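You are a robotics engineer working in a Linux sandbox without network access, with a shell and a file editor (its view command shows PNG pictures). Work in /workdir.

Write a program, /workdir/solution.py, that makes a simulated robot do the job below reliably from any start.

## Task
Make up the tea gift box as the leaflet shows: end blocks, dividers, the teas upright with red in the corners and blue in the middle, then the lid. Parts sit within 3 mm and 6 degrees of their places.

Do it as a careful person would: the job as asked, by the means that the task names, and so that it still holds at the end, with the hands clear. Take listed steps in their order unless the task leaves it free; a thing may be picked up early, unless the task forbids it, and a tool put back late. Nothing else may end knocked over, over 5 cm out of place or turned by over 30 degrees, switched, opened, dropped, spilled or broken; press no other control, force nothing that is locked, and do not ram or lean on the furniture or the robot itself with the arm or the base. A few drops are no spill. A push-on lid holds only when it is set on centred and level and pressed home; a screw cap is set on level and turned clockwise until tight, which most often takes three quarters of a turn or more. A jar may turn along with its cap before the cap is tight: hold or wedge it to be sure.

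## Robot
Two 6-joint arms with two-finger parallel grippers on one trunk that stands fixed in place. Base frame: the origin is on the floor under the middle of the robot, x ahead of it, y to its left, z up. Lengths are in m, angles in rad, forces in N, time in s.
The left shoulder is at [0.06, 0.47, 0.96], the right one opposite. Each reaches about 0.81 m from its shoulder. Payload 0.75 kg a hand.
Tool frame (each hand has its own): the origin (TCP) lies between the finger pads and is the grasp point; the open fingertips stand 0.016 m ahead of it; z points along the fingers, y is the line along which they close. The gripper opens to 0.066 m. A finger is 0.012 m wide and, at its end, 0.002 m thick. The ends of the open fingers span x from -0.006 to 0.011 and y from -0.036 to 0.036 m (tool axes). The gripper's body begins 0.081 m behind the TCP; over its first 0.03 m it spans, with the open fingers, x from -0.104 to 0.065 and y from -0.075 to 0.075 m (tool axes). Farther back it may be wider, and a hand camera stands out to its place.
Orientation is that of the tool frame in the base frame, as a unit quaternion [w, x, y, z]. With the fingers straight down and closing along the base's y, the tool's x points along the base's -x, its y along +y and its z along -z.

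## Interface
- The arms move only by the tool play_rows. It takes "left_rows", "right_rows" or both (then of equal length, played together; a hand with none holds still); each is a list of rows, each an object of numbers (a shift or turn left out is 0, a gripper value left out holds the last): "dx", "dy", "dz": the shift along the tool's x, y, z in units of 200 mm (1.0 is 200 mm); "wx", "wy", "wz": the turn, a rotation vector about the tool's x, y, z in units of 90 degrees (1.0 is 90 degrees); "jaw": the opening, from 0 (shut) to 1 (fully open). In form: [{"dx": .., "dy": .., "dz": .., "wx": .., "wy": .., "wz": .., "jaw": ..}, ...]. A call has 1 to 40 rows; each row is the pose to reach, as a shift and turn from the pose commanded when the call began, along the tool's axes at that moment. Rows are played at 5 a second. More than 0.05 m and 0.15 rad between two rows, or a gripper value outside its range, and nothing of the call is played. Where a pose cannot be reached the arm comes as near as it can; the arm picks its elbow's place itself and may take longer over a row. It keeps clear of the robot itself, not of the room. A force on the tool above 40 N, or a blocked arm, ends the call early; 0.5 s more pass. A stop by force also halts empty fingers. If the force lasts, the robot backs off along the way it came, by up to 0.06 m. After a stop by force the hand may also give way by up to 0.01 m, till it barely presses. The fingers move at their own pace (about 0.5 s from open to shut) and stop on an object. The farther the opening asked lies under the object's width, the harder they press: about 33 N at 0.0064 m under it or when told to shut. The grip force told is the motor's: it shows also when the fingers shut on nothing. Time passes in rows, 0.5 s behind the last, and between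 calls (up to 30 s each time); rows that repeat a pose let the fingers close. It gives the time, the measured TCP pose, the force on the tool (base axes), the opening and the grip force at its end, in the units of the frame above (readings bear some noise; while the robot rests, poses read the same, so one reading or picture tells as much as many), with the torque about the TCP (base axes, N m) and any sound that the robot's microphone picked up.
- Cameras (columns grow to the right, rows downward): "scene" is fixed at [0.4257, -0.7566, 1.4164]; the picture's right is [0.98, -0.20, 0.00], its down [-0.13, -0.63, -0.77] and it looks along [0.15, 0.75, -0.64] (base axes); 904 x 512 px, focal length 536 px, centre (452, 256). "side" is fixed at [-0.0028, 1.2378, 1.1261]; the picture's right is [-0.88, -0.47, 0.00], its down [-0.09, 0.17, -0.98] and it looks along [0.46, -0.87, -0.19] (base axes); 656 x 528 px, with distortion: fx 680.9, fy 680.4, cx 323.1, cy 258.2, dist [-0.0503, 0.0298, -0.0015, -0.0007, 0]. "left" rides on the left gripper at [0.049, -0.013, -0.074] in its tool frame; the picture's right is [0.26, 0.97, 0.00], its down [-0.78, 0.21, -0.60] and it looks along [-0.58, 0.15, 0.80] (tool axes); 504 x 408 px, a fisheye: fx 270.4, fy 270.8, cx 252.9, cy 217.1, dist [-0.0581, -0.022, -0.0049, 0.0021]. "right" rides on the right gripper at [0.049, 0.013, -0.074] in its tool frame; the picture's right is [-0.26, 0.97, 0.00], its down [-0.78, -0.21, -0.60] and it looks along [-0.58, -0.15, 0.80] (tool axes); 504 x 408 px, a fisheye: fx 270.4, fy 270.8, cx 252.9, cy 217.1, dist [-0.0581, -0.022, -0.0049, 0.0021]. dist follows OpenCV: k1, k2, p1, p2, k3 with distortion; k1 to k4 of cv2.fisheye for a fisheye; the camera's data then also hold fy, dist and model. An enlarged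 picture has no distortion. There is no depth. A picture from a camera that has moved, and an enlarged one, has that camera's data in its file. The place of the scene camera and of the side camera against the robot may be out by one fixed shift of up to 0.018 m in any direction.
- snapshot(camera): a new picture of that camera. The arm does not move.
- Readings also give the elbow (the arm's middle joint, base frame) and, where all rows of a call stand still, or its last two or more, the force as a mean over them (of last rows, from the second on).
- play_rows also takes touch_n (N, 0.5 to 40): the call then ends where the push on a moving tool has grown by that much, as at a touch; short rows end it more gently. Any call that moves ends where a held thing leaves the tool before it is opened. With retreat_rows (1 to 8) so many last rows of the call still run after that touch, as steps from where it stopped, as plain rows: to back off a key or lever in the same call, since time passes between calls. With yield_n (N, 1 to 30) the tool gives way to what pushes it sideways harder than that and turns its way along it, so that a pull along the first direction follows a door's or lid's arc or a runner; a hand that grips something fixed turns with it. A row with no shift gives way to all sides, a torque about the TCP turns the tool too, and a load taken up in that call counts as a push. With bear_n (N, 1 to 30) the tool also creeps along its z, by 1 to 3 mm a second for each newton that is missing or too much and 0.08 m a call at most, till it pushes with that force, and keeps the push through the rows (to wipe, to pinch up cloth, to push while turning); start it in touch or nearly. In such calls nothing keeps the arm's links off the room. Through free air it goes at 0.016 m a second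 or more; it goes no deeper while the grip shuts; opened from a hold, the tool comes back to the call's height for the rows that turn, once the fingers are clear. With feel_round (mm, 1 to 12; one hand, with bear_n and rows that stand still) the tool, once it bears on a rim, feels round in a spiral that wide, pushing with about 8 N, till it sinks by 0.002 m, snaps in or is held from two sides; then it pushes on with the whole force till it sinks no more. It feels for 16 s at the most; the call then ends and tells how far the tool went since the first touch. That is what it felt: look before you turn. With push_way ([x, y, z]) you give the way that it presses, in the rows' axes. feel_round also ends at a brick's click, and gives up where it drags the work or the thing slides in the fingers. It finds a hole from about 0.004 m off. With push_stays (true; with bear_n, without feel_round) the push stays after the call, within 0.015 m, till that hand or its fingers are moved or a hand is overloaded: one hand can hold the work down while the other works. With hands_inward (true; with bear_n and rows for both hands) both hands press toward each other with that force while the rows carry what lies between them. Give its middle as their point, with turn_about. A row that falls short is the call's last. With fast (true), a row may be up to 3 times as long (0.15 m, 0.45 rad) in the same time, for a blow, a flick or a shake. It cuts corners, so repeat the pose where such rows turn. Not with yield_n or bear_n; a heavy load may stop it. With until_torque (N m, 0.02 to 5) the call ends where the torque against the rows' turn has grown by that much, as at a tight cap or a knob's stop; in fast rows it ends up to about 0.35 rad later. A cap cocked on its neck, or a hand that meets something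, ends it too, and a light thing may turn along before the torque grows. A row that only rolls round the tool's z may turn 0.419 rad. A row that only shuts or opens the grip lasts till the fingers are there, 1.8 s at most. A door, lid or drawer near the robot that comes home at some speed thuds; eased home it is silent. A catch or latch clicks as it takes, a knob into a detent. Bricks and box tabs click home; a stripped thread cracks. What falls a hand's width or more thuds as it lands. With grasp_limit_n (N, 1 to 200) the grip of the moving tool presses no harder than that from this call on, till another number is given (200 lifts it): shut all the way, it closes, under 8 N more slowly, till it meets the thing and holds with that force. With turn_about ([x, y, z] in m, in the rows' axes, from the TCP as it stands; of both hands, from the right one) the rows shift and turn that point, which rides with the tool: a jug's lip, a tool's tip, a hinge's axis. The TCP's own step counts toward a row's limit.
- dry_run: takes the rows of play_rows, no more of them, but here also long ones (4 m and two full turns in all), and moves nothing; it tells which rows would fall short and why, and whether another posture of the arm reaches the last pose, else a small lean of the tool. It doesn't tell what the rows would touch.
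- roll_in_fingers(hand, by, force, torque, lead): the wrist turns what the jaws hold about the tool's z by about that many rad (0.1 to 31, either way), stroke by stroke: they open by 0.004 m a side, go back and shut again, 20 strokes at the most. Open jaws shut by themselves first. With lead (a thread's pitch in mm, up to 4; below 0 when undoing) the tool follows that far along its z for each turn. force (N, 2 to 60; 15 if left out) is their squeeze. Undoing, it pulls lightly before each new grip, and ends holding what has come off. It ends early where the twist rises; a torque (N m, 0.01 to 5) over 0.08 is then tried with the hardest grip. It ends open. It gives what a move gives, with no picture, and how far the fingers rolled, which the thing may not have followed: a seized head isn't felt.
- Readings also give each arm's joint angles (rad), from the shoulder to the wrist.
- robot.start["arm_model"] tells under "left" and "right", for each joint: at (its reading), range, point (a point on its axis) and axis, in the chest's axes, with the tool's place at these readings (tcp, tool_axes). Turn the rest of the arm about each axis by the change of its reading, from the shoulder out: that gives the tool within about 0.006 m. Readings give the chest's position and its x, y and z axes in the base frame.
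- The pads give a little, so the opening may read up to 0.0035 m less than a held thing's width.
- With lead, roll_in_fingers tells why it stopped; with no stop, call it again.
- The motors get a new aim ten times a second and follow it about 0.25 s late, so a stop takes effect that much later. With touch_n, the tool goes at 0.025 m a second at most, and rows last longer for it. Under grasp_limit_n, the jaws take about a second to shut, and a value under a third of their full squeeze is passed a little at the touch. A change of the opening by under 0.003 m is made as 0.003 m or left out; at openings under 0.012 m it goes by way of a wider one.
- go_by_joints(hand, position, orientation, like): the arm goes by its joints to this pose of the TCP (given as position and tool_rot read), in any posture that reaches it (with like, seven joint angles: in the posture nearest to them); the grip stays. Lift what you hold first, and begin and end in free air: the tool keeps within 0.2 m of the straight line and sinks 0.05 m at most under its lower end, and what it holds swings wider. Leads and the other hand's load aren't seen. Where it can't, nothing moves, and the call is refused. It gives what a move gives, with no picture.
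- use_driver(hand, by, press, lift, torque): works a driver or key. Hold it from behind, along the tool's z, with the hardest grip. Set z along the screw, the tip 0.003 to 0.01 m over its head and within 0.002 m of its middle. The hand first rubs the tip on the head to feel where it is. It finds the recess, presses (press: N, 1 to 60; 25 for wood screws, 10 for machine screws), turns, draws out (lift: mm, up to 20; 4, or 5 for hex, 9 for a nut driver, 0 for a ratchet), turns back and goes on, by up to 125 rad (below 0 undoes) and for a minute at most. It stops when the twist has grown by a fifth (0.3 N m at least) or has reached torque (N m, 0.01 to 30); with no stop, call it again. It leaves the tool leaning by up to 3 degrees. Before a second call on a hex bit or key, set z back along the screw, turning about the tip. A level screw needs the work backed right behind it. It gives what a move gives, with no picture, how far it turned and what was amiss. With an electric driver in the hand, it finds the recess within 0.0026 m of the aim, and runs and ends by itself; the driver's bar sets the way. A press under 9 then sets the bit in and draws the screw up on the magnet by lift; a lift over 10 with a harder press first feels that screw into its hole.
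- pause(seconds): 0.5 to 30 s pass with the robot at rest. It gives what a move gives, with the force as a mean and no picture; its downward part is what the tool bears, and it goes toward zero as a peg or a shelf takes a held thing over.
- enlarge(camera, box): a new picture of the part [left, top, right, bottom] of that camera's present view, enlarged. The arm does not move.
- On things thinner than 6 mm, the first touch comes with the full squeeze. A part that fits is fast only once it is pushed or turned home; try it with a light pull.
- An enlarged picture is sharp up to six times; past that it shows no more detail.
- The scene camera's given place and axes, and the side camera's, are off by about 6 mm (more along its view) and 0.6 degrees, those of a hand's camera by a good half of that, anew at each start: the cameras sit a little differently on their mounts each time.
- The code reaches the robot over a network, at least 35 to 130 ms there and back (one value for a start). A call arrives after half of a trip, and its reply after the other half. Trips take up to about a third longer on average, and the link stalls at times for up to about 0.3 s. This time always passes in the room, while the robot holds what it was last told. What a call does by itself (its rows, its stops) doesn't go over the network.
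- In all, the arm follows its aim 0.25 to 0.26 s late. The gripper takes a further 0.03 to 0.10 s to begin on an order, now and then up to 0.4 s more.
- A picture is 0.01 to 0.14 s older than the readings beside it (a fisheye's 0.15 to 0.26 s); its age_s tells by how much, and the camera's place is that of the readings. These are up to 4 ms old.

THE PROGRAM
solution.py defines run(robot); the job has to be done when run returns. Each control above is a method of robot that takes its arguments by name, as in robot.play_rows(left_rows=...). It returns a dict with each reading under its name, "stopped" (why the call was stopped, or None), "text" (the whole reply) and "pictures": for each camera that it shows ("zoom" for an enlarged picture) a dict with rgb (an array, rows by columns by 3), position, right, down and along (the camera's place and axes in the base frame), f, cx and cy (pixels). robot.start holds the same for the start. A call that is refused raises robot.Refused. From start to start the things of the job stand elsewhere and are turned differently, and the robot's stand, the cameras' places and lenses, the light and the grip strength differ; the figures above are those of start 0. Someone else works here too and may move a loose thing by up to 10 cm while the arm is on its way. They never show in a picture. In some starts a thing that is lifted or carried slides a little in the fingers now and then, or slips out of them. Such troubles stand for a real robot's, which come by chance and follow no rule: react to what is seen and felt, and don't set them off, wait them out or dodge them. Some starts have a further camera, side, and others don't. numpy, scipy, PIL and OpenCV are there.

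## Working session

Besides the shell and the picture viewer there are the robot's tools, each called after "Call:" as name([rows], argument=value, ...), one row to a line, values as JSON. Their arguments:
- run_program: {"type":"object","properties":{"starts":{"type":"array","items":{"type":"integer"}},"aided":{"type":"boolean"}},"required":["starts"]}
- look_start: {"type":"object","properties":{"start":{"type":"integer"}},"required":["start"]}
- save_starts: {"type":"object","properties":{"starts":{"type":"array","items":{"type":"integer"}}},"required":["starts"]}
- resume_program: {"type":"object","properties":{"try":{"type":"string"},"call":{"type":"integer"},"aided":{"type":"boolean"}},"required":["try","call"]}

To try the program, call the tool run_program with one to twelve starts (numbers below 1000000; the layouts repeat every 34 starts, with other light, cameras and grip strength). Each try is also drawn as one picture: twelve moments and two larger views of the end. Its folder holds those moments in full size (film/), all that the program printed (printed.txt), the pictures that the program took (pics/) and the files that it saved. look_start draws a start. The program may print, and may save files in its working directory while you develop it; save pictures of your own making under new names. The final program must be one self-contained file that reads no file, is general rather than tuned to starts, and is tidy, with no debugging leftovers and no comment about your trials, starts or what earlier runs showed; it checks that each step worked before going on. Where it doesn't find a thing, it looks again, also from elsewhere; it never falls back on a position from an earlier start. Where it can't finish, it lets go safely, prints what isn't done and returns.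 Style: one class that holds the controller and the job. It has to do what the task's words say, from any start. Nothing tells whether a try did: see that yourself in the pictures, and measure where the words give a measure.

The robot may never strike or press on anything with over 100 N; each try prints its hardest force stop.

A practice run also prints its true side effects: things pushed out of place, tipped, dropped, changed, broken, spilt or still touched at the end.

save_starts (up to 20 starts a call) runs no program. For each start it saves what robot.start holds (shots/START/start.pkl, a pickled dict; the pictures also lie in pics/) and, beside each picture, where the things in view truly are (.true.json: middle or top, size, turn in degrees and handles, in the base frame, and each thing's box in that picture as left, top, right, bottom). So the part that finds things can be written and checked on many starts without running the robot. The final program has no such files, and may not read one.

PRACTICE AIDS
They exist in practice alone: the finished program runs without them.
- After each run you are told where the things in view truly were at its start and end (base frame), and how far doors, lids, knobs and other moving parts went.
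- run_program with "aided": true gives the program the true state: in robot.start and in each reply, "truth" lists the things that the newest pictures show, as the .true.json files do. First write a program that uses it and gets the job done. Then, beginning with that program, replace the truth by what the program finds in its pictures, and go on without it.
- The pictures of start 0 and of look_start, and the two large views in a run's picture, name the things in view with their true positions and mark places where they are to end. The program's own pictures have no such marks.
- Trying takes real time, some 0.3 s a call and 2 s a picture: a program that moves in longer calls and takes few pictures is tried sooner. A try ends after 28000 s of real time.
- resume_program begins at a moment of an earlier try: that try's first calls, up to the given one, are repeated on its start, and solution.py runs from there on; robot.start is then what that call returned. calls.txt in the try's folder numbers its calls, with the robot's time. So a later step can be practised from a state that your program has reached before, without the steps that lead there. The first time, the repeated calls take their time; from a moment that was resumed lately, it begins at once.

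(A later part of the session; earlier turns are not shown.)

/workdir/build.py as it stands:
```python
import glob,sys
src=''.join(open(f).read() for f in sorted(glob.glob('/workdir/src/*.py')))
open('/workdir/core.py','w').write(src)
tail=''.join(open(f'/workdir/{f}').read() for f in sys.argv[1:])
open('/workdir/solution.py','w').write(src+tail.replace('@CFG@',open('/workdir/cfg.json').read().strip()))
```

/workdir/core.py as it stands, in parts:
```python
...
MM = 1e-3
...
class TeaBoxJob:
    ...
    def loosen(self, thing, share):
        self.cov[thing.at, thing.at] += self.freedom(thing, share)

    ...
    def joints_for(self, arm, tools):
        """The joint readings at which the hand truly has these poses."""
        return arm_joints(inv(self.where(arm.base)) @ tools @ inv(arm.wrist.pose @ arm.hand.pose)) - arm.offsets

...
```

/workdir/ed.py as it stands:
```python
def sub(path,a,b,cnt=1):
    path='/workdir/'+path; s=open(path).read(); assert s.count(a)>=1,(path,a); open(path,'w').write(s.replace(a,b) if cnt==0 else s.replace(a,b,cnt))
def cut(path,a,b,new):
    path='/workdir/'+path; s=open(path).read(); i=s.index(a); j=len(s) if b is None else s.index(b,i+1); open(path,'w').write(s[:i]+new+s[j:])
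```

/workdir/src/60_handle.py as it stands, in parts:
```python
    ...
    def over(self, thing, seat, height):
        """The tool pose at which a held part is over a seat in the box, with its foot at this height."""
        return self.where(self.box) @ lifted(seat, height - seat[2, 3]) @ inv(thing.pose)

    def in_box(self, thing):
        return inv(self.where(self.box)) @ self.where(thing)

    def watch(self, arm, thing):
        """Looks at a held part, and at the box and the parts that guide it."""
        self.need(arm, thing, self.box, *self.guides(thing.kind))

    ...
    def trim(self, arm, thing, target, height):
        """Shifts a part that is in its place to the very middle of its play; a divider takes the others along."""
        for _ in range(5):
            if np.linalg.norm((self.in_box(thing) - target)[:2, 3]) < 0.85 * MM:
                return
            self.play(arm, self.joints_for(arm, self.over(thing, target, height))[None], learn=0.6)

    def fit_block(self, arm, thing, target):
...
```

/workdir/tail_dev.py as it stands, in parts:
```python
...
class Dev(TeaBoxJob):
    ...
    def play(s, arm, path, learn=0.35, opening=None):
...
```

```bash
cd /workdir; python - <<'E'
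from ed import *
sub('src/60_handle.py', '''        for _ in range(5):
            if np.linalg.norm((self.in_box(thing) - target)[:2, 3]) < 0.85 * MM:
                return
            self.play(arm, self.joints_for(arm, self.over(thing, target, height))[None], learn=0.6)
''', '''        for content in np.array([0.8, 0.8, 0.9, 1.0, 1.2, 1.5, 1.9]) * MM:
            off = np.linalg.norm((self.in_box(thing) - target)[:2, 3])
            if off < content:
                return
            self.play(arm, self.joints_for(arm, self.over(thing, target, height))[None], learn=0.6)
            if off > 3.5 * MM:
                self.loosen(thing, 0.5)
                self.watch(arm, thing)
''')
E
python build.py tail.py tail_dev.py; cat src/40_model* src/45_look*
```

```text
class TeaBoxJob:
    """Makes up the tea gift box, and holds the controller that it is done with.

    All that is known of the arms' errors and of the things' places is kept in one Kalman filter. Its
    nodes are poses on a parent (the stand, an arm's link, a hand, the box); the hands' cameras feed it.
    """

    def __init__(self, robot):
        self.robot, self.reply = robot, robot.start
        self.rng = np.random.default_rng(0)
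        self.cov, self.nodes, self.things = np.zeros((0, 0)), [], []
        self.stand = self.add_node(None, shift(z=-BENCH_HEIGHT), (0, 0, 12, 0.3, 0.3, 0))
        self.arms = [self.make_arm('left', 1), self.make_arm('right', -1)]
        self.eye = Bag(name='scene', mount=np.eye(4), gains=None, hand=self.add_node(
            self.stand, camera_pose(robot.start['pictures']['scene']), (12, 12, 15, 0.6, 0.6, 0.6)))
        for kind, count in COUNTS.items():
            for _ in range(count):
                self.add_thing(kind, None, np.eye(4), np.zeros(6)).lost = True
        self.box, self.rack, self.leaflet = (self.of_kind(kind)[0] for kind in ('box', 'rack', 'leaflet'))
        self.rack.form = FULL_RACK
        self.bench, self.move, self.setbacks, self.drift = None, None, 0, np.zeros(2)
        self.filled = [None] * len(PLACES)

    # ------------------------------------------------------------ what is known

    @staticmethod
    def variances(sigmas):
        return np.diag((np.array(sigmas) * np.repeat([MM, DEG], 3)) ** 2)

    def add_node(self, parent, local, sigmas):
        """sigmas: the doubt along and about its own axes, in millimetres and degrees."""
        node = Bag(at=slice(len(self.cov), len(self.cov) + 6), parent=parent, pose=local, rates=np.eye(6))
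        self.cov = block_diag(self.cov, self.variances(sigmas))
        self.nodes.append(node)
        return node

    def make_arm(self, name, side):
        arm = Bag(name=name, side=side, shoulder=shift(0.06, 0.47 * side, 0.96), offsets=np.zeros(6),
                  gains=None, opening=JAW_SPAN, command=None, q=None, parked=False, rising=np.zeros(6, bool),
                  lag=np.zeros((2, 6)))
        arm.base = self.add_node(self.stand, arm.shoulder, (3, 3, 3, 0.4, 0.4, 0.4))
        arm.links = self.add_node(arm.base, np.eye(4), np.zeros(6))
        self.cov[arm.links.at, arm.links.at] = np.diag((np.array([1.5, 0.8, 0.8, 4.5, 2, 3.5]) * DEG) ** 2)
        arm.wrist = self.add_node(arm.links, np.eye(4), (2, 2, 2, 0.4, 0.4, 0.4))
        arm.hand = self.add_node(arm.wrist, np.eye(4), np.zeros(6))
        read = self.read_pose(arm)
        arm.mount = arm.given_mount = inv(read) @ camera_pose(self.robot.start['pictures'][name])
        self.set_joints(arm, read)
        return arm

    def read_pose(self, arm):
        w, x, y, z = self.reply[arm.name + '_tool_rot']
        return pose(Rotation.from_quat([x, y, z, w]).as_matrix(), self.reply[arm.name + '_position'])

    def set_joints(self, arm, read):
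        """Takes in a read tool pose. The hand's own small error is forgotten as the arm moves."""
        q = arm_joints(inv(arm.shoulder) @ read)
        kept = 0.0 if arm.q is None else math.exp(-np.abs(q - arm.q).sum() / 0.6)
        arm.q, at = q, arm.hand.at
        arm.links.pose, arm.links.rates = arm_pose(q + arm.offsets)
        arm.hand.pose = twist(kept * untwist(arm.hand.pose))
        self.cov[at] *= kept
        self.cov[:, at] *= kept
        self.cov[at, at] += (1.005 - kept ** 2) * self.variances((0.7, 0.7, 0.7, 0.22, 0.22, 0.22))

    def where(self, node):
        return np.eye(4) if node is None else self.where(node.parent) @ node.pose

    def rates(self, node):
        """How the node twists, in its own frame, with the filter's state."""
        if node is None:
            return np.zeros((6, len(self.cov)))
        rates = adjoint(inv(node.pose)) @ self.rates(node.parent)
        rates[:, node.at] += node.rates
        return rates

    def relative(self, thing, node):
        """A thing's pose in the frame of a node, and how it twists there with the filter's state."""
        T = inv(self.where(node)) @ self.where(thing)
        return T, self.rates(thing) - adjoint(inv(T)) @ self.rates(node)

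    def attach(self, thing, parent):
        thing.pose, rates = self.relative(thing, parent)
        thing.parent = parent
        self.cov[thing.at] = rates @ self.cov
        self.cov[:, thing.at] = self.cov @ rates.T

    def turn_frame(self, thing, turn):
        """Turns a thing's own frame about its axis."""
        thing.pose, rates = thing.pose @ turn, adjoint(inv(turn))
        self.cov[thing.at] = rates @ self.cov[thing.at]
        self.cov[:, thing.at] = self.cov[:, thing.at] @ rates.T

    def put(self, thing, parent, local, sigmas):
        """Forgets all about where a thing was."""
        thing.parent, thing.pose = parent, local
        self.cov[thing.at] = self.cov[:, thing.at] = 0
        self.cov[thing.at, thing.at] = self.variances(sigmas)

    def add_thing(self, kind, parent, local, sigmas):
        thing = self.add_node(parent, local, sigmas)
        vars(thing).update(kind=kind, form=SHAPES[kind], lost=False, sides_known=True)
        self.things.append(thing)
        return thing

    def of_kind(self, *kinds):
        return [thing for thing in self.things if thing.kind in kinds]

    def on_bench(self):
        return [thing for thing in self.things if thing.parent is None and not thing.lost]

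    def correct(self, change):
        for node in self.nodes:
            if change[node.at].any():
                node.pose = node.pose @ twist(change[node.at])
        for arm in self.arms:
            arm.offsets = arm.offsets + change[arm.links.at]
            arm.links.pose, arm.links.rates = arm_pose(arm.q + arm.offsets)

    def surprise(self, arm, thing, fit):
        """The squared number of standard deviations by which a fit differs from what was expected."""
        T, rates = self.relative(thing, arm.hand)
        off = untwist(inv(fit.pose) @ inv(arm.mount) @ T)
        return off @ np.linalg.solve(np.eye(6) + fit.information @ rates @ self.cov @ rates.T, fit.information @ off)

    def fuse(self, arm, thing, fit):
        """Takes a fit of a thing in this arm's picture into the filter."""
        change = np.zeros(len(self.cov))
        for _ in range(4):
            T, rates = self.relative(thing, arm.hand)
            off = untwist(inv(fit.pose) @ inv(arm.mount) @ T) - rates @ change
            shared = self.cov @ rates.T
            gain = shared @ np.linalg.inv(np.eye(6) + fit.information @ rates @ shared)
            step = gain @ (fit.pull - fit.information @ off) - change
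            self.correct(step)
            change += step
            if np.abs(step).max() < 3 * MM:
                break
        self.cov -= gain @ fit.information @ shared.T
        self.cov = (self.cov + self.cov.T) / 2

    # ------------------------------------------------------------ looking

    def settle(self):
        """A picture is a little older than its readings, so the arms have to be at rest for it."""
        self.take_reply(self.robot.pause(seconds=0.5))

    def photograph(self, arm):
        tall = self.move and self.move.thing.kind in DIVIDERS
        return self.robot.enlarge(camera=arm.name, box=TALL_PICTURE if tall else PICTURE)['pictures']['zoom']

    def enter(self, arm, picture):
        """Makes the filter's arm stand as it did for this picture."""
        self.set_joints(arm, camera_pose(picture) @ inv(arm.given_mount))
        return view_of(picture, arm.gains)

    def overview(self, point, radius):
        """The scene camera's view of a ball round a point.

        Its pose is let drift, so that it tells little more than how things stand to each other.
        """
        eye, whole = self.eye, self.robot.start['pictures']['scene']
        x, y, z = apply(inv(self.camera(eye)), point)
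        size, half = np.array(whole['rgb'].shape[1::-1]), radius / z * whole['f']
        middle = np.clip(np.array([x, y]) / z * whole['f'] + (whole['cx'], whole['cy']), half, size - half)
        box = np.clip([middle - half, middle + half], 0, size).round().astype(int)
        picture = self.robot.enlarge(camera='scene', box=box.ravel().tolist())['pictures']['zoom']
        if eye.gains is None:
            eye.gains = white_balance([picture])
        self.cov[eye.hand.at, eye.hand.at] += self.variances((1, 1, 2, 0.05, 0.05, 0.15))
        return view_of(picture, eye.gains)

    def camera(self, arm):
        return self.where(arm.hand) @ arm.mount

    def calibrate_camera(self, arm, pictures):
        """Measures the camera's colour cast, and its place on the hand from the open fingers."""
        arm.gains = white_balance(pictures)
        view = view_of(dict(pictures[0], rgb=np.median([picture['rgb'] for picture in pictures], 0)), arm.gains)
        fingers = (fingers_shape(arm.opening, DARK), inv(arm.given_mount) @ PINCH)
        carry = adjoint(inv(fingers[1]))
        spread = carry @ self.variances((5, 5, 5, 0.25, 0.25, 0.25)) @ carry.T
        fit = max((match(view, fingers, [], spread, self.rng) for _ in range(4)), key=lambda fit: fit.support)
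        arm.mount = PINCH @ inv(fit.pose)
        return fit.support > 0.8

    def robot_parts(self, arm):
        """The shapes and poses of the parts of the robot that this arm's camera, or the scene camera, may see."""
        if arm is not self.eye:
            return [(fingers_shape(arm.opening), self.where(arm.hand) @ PINCH)]
        parts = []
        for arm in self.arms:
            waist, shoulder, elbow = (arm.q + arm.offsets)[:3]
            upper = self.where(arm.base) @ pose(rot_z(waist) @ rot_y(shoulder + BEND))
            parts += self.robot_parts(arm) + [(GRIPPER, self.where(arm.hand)), (LINK, upper),
                                              (LINK, upper @ pose(rot_y(elbow - BEND), (0, 0, UPPER_ARM)))]
        return parts

    def scene(self, arm, without=()):
        """The items that this arm's camera has before it."""
        back = inv(self.camera(arm))
        things = [(thing.form, self.where(thing)) for thing in self.things if not thing.lost and thing not in without]
        return [(form, back @ T) for form, T in self.robot_parts(arm) + things]

    def freedom(self, thing, share):
        """The covariance of the twist by which a thing may have shifted unnoticed; share is how disturbed it is.

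        A held part pivots in the fingers long before it shifts in any other way.
        """
        if thing.parent is None:
            return share ** 2 * self.variances((3, 3, 0, 0, 0, 3))
        if thing.parent in self.things:
            return share ** 2 * self.variances((1.0, 1.0, 0.3, 0.3, 0.3, 0.8))
        carry, rare = adjoint(inv(thing.pose) @ PINCH), min(share, 1.0)
        sigmas = (2, 0.3 * rare, 2.5 * rare, 1.2 * rare, 5, 2 if len(thing.form.drums) else 0.5 * rare)
        return share ** 2 * carry @ self.variances(sigmas) @ carry.T

    def loosen(self, thing, share):
        self.cov[thing.at, thing.at] += self.freedom(thing, share)

    def fit_thing(self, arm, view, thing, guess=None, slack=0.3):
        """Fits a thing near where it is expected, or near a guess of its pose."""
        T, rates = self.relative(thing, arm.hand)
        spread = rates @ self.cov @ rates.T + self.freedom(thing, slack) + self.variances([0.05] * 6)
        if guess is not None:
            T, rows = inv(self.where(arm.hand)) @ guess, [0, 1, 5]
            spread += self.variances((30, 30, 0, 0, 0, 30))
            seen = spread[np.ix_(rows, rows)] + self.variances((5, 5, 0, 0, 0, 6))[np.ix_(rows, rows)]
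            spread -= spread[:, rows] @ np.linalg.solve(seen, spread[rows])
        others = self.scene(arm, [thing] + [other for other in self.things if other.parent is thing])
        others += [(other.form, inv(arm.mount) @ T @ other.pose) for other in self.things
                   if other.parent is thing and not other.lost]
        return match(view, (thing.form, inv(arm.mount) @ T), others, spread, self.rng)

    @staticmethod
    def convincing(thing, fit, least):
        """Enough of the edges have to be borne out, and the colour as well unless nearly all are."""
        printed = thing.kind in ('rack', 'leaflet') + DIVIDERS
        return fit.support > least - 0.12 * printed and (fit.cover > 0.42 or fit.support > 0.9 and fit.share > 3.5)

    def check(self, arm, view, thing):
        """Follows a thing in a picture: True if it is there, False if not, None if that can't be told."""
        if thing.kind in DIVIDERS and self.filled[MIDDLE]:
            return None
        best = None
        for slack in (0.3, 1.2) + (2.5,) * (thing not in self.filled):
            fit = self.fit_thing(arm, view, thing, slack=slack)
            if fit is None or fit.share < 1.0:
                break
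            if best is None or fit.support > best.support + 0.06:
                best, needed = fit, slack
            if self.convincing(thing, best, 0.82):
                break
        if best is None:
            return None
        if not self.convincing(thing, best, 0.7 if needed < 1 else 0.76):
            return False if best.share > 3 and best.support < (0.75 if best.cover < 0.35 else 0.55) else None
        for count in range(6):
            if self.surprise(arm, thing, best) < 25:
                self.loosen(thing, 0.02)
                self.fuse(arm, thing, best)
                thing.lost = False
                return True
            self.loosen(thing, needed * 1.5 ** count)
            if count > 2 and best.support > 0.9:
                self.cov[arm.hand.at, arm.hand.at] += self.variances((2, 2, 2, 0.6, 0.6, 0.6))
        return None

    def follow(self, arm, view, focus=(), extra=3, sure=()):
        """Checks the things of the focus and the nearest others in view; gives those that were seen.

        One that is missing from the bench is sought nearby, unless it is sure to be there.
        """
        back, seen = inv(self.camera(arm)), []
        middles = [(apply(back @ self.where(thing), thing.form.middle), thing) for thing in self.things
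                   if not thing.lost and thing not in focus and thing.kind != 'leaflet']
        near = [(np.linalg.norm(middle) / math.sqrt(thing.form.radius), thing) for middle, thing in middles
                if middle[2] > 0.03 and inside(view, project(view, middle), -view.f * thing.form.radius / middle[2] / 2)]
        for thing in list(focus) + [thing for _, thing in sorted(near, key=lambda pair: pair[0])]:
            if len(seen) >= len(focus) + extra:
                break
            found = self.check(arm, view, thing)
            if found:
                seen.append(thing)
            elif found is False and thing.parent is None and thing not in sure:
                if self.detect(arm, view, thing, within=0.16):
                    seen.append(thing)
                elif thing is not self.box and np.linalg.norm(apply(back, thing.pose[:3, 3])) < 0.32:
                    thing.lost = True
        return seen

    def look(self, arm, *focus, extra=2):
        """Looks with a hand's camera, and at the box with the scene camera too; gives what was seen."""
        seen = []
        self.settle()
        if self.box in focus:
            view = self.overview(apply(self.box.pose, (0, 0, 45 * MM)), 0.12)
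            order = sorted(focus, key=lambda thing: (thing is not self.box, thing.parent is not self.box))
            seen = [thing for thing in order if self.check(self.eye, view, thing)]
        return seen + self.follow(arm, self.enter(arm, self.photograph(arm)), focus, extra, seen)

    def detections(self, arm, view, thing, within=math.inf):
        """Fits of a thing wherever its outline shows on the bench and nothing else is known to be."""
        def taken(T):
            return any(flat_distance(other.form, other.pose, T[None, :3, 3]) < 2 * MM
                       for other in self.on_bench() if other is not thing)

        fits, was, camera = [], self.where(thing), self.camera(arm)
        for guess in outline_hits(view, camera, thing.form, self.scene(arm, self.things), 3 + COUNTS[thing.kind]):
            guess = turned_like(guess, was, max(thing.form.repeats, 2))
            if np.linalg.norm(guess[:2, 3] - was[:2, 3]) > within or taken(guess):
                continue
            if thing.kind == 'leaflet' and abs(yaw_of(guess)) > 25 * DEG:
                continue
            fit = self.fit_thing(arm, view, thing, guess)
            if fit is not None and fit.share > (3 if thing.kind == 'leaflet' else 4) and not taken(camera @ fit.pose):
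                if fit.cover > 0.55 or thing.kind == 'block' and fit.support > 0.93 and fit.share > 8:
                    fits.append(fit)
        return [fit for fit in fits if self.convincing(thing, fit, 0.88 - 0.03 * (thing.kind in ('rack', 'leaflet')))]

    @staticmethod
    def merit(fit):
        return fit.support * min(fit.share, 8) ** 0.2

    def adopt(self, arm, thing, fit):
        """Takes a thing to be where a fit has it."""
        T = self.camera(arm) @ fit.pose
        if thing.lost or self.surprise(arm, thing, fit) > 25:
            self.put(thing, None, flat(T[0, 3], T[1, 3], yaw_of(T)), (60, 60, 0, 0, 0, 20))
            thing.sides_known = thing.kind != 'block' and thing.form is not FULL_RACK
        thing.lost = False
        self.fuse(arm, thing, fit)

    def detect(self, arm, view, thing, within=math.inf):
        fits = self.detections(arm, view, thing, within)
        if fits:
            self.adopt(arm, thing, max(fits, key=self.merit))
        return bool(fits)

    def aim_at(self, arm, point, distance, roll=0.0, least_tilt=0):
        """The most upright tool pose in reach that has a point well in the camera's view."""
        apart = np.array(point[:2]) - self.where(arm.base)[:2, 3]
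        yaw = math.atan2(apart[1], apart[0])
        tools = np.array([shift(*point[:2], 0.03) @ pointing(yaw, tilt * DEG) @ flat(0, 0, roll, -distance)
                          for tilt in range(least_tilt, 61, 4)])
        return tools[np.argmin(self.strain(arm, tools) + np.arange(len(tools)) * 0.3)]

    def scan(self, arm, shots):
        """Looks for lost things in pictures.

        The box comes first, as it shows the arm's errors best, and the leaflet before the teas that it depicts.
        """
        for picture in shots:
            if self.detect(arm, self.enter(arm, picture), self.box):
                break
        for picture in shots:
            view = self.enter(arm, picture)
            self.follow(arm, view, extra=20)
            for kind in ('box', 'lid', 'block') + (() if self.leaflet.lost else TEAS):
                for thing in self.of_kind(kind):
                    if thing.lost and not self.detect(arm, view, thing):
                        break
        for thing in self.of_kind('rack', 'leaflet'):
            found = [(fit, picture) for picture in shots if thing.lost
                     for fit in self.detections(arm, self.enter(arm, picture), thing)]
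            if found:
                fit, picture = max(found, key=lambda pair: self.merit(pair[0]))
                self.enter(arm, picture)
                self.adopt(arm, thing, fit)
        self.take_reply(self.reply)

    def survey(self, arm, aims):
        """Takes pictures of these points of the bench and looks for lost things in them."""
        shots = []
        self.make_room(arm)
        for x, y in aims:
            self.travel(arm, self.aim_at(arm, (x, y), 0.33 + 0.4 * max(x - 0.65, 0)))
            self.settle()
            shots.append(self.photograph(arm))
        self.park(arm)
        if arm.gains is None:
            self.calibrate_camera(arm, shots)
        for _ in range(3):
            lost = sum(thing.lost for thing in self.things)
            self.scan(arm, shots)
            if sum(thing.lost for thing in self.things) in (0, lost):
                break

    def inspect(self, thing):
        """Looks closely at a block or at the rack to learn which way round it stands."""
        for roll in (0.0, 0.7, -0.7):
            ways = [(arm, self.aim_at(arm, thing.pose[:2, 3], distance, roll)) for arm in self.free_arms()
                    for distance in (0.11 + thing.form.radius * 0.4, 0.2)]
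            arm, tool = min(ways, key=lambda way: self.strain(*way) + 20 * gap(way[1], thing.pose)[0])
            self.hover(arm, tool, JAW_SPAN, apply(tool, hand_points(JAW_SPAN))[:, 2].min() - CLEAR)
            self.settle()
            view = self.enter(arm, self.photograph(arm))
            if thing not in self.follow(arm, view, [thing]):
                continue
            evidence = self.side_evidence(arm, view, thing)
            if abs(evidence) > 1:
                self.turn_frame(thing, flat(0, 0, math.pi * (evidence < 0)))
                thing.sides_known = True
                return
        raise Setback(f'it is not seen which way round the {thing.kind} stands')

    def side_evidence(self, arm, view, thing):
        """Over 1 if a block's grooves or the rack's long dividers are where they are taken to be."""
        back, marks = inv(self.camera(arm)), []
        for turn in (0, math.pi):
            T = back @ thing.pose @ flat(0, 0, turn)
            if thing.kind == 'block':
                spots = cuboid((4.2, 5.8), (-23.5, 23.5), (56,)) * MM
            else:
                spots = cuboid((-23.5, 23.5), (-48, 16), (46,)) * MM
            along = np.array([0, 1, 0] if thing.kind == 'block' else [1, 0, 0]) * 6.5 * MM
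            notch, *rim = (lookup(view.levels, project(view, apply(T, spots + k * along))) for k in (0, -1, 1))
            marks.append(np.abs(notch - np.mean(rim, 0)).mean() + 0.1)
        return math.log(marks[0] / marks[1], 1.7)

    def split_rack(self):
        """From here on the dividers are things of their own."""
        self.rack.form = SHAPES['rack']
        for kind, at in RACK_PLACES:
            self.add_thing(kind, self.rack, shift(*at), (2, 0.4, 0.5, 1.5, 0.3, 0.4))
```

Call:
run_program(starts=[80,84], aided=true)

```text
start 80: the program ran to its end; ended at 1042 s after 935 calls; force stops 0; side effects: none; picture: runs/030_start80/film.png
truly, at the start (base frame, m): tea gift box middle [0.597, -0.019, 0.76], turned 18.0 degrees; grooved end block middle [0.434, 0.036, 0.768], turned -160.0 degrees; grooved end block middle [0.645, -0.183, 0.768], turned -55.0 degrees; long divider middle [0.348, 0.306, 0.768], turned -91.0 degrees; cross divider middle [0.38, 0.306, 0.768], turned -91.0 degrees; long divider middle [0.412, 0.306, 0.768], turned -91.0 degrees; cross divider middle [0.444, 0.305, 0.768], turned -91.0 degrees; little tea carton middle [0.568, -0.491, 0.766], turned 174.0 degrees; tea tube middle [0.361, 0.068, 0.766], turned -25.0 degrees; little tea carton middle [0.41, -0.076, 0.766], turned 72.0 degrees; tea tube middle [0.458, -0.225, 0.766], turned -97.0 degrees; little tea carton middle [0.383, -0.493, 0.766], turned -8.0 degrees; tea tube middle [0.667, -0.308, 0.766], turned -58.0 degrees; little tea carton middle [0.537, -0.245, 0.766], turned -113.0 degrees; tea tube middle [0.381, -0.277, 0.766], turned 13.0 degrees; little tea carton middle [0.479, -0.366, 0.766], turned 13.0 degrees
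truly, at the end (base frame, m): tea gift box middle [0.455, -0.007, 0.76], turned -47.0 degrees; grooved end block middle [0.402, 0.049, 0.772], turned 133.0 degrees; grooved end block middle [0.508, -0.064, 0.772], turned -47.0 degrees; long divider middle [0.439, -0.024, 0.762], turned 133.0 degrees; cross divider middle [0.472, -0.025, 0.762], turned 43.0 degrees; long divider middle [0.473, 0.008, 0.762], turned 133.0 degrees; cross divider middle [0.439, 0.009, 0.762], turned -137.0 degrees; little tea carton middle [0.389, -0.005, 0.77], turned -47.0 degrees; tea tube middle [0.424, 0.027, 0.77], turned 33.0 degrees; little tea carton middle [0.456, 0.06, 0.77], turned 43.0 degrees; tea tube middle [0.421, -0.039, 0.77], turned -77.0 degrees; little tea carton middle [0.457, -0.007, 0.77], turned 133.0 degrees; tea tube middle [0.49, 0.025, 0.77], turned -30.0 degrees; little tea carton middle [0.521, -0.01, 0.77], turned -48.0 degrees; tea tube middle [0.487, -0.041, 0.77], turned 86.0 degrees; little tea carton middle [0.453, -0.072, 0.77], turned -47.0 degrees
The gift box is made up.

start 84: the program ran to its end; ended at 1051 s after 926 calls; force stops 0; side effects: none; picture: runs/030_start84/film.png
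truly, at the start (base frame, m): tea gift box middle [0.414, 0.074, 0.76], turned 170.0 degrees; grooved end block middle [0.675, 0.074, 0.768], turned 21.0 degrees; grooved end block middle [0.532, -0.173, 0.768], turned -76.0 degrees; long divider middle [0.291, 0.289, 0.768], turned -93.0 degrees; cross divider middle [0.323, 0.287, 0.768], turned -93.0 degrees; long divider middle [0.355, 0.285, 0.768], turned -93.0 degrees; cross divider middle [0.387, 0.284, 0.768], turned -93.0 degrees; little tea carton middle [0.412, -0.367, 0.766], turned 13.0 degrees; tea tube middle [0.688, -0.345, 0.766], turned -107.0 degrees; little tea carton middle [0.565, 0.049, 0.766], turned 72.0 degrees; tea tube middle [0.309, -0.091, 0.766], turned -157.0 degrees; little tea carton middle [0.642, -0.15, 0.766], turned -165.0 degrees; tea tube middle [0.391, -0.253, 0.766], turned 66.0 degrees; little tea carton middle [0.592, -0.073, 0.766], turned -79.0 degrees; tea tube middle [0.378, -0.491, 0.766], turned -90.0 degrees; little tea carton middle [0.466, -0.093, 0.766], turned 6.0 degrees
truly, at the end (base frame, m): tea gift box middle [0.39, 0.021, 0.76], turned -135.0 degrees; grooved end block middle [0.335, -0.033, 0.772], turned -135.0 degrees; grooved end block middle [0.445, 0.075, 0.772], turned 45.0 degrees; long divider middle [0.373, 0.037, 0.762], turned 45.0 degrees; cross divider middle [0.373, 0.005, 0.762], turned -44.0 degrees; long divider middle [0.407, 0.005, 0.762], turned 45.0 degrees; cross divider middle [0.407, 0.037, 0.762], turned -45.0 degrees; little tea carton middle [0.323, 0.019, 0.77], turned 45.0 degrees; tea tube middle [0.423, 0.054, 0.77], turned -63.0 degrees; little tea carton middle [0.391, 0.088, 0.77], turned -46.0 degrees; tea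 tube middle [0.357, -0.013, 0.77], turned -172.0 degrees; little tea carton middle [0.39, 0.02, 0.77], turned -133.0 degrees; tea tube middle [0.357, 0.052, 0.77], turned 90.0 degrees; little tea carton middle [0.458, 0.021, 0.77], turned -46.0 degrees; tea tube middle [0.424, -0.013, 0.77], turned -37.0 degrees; little tea carton middle [0.39, -0.045, 0.77], turned 45.0 degrees
The gift box is made up.
```

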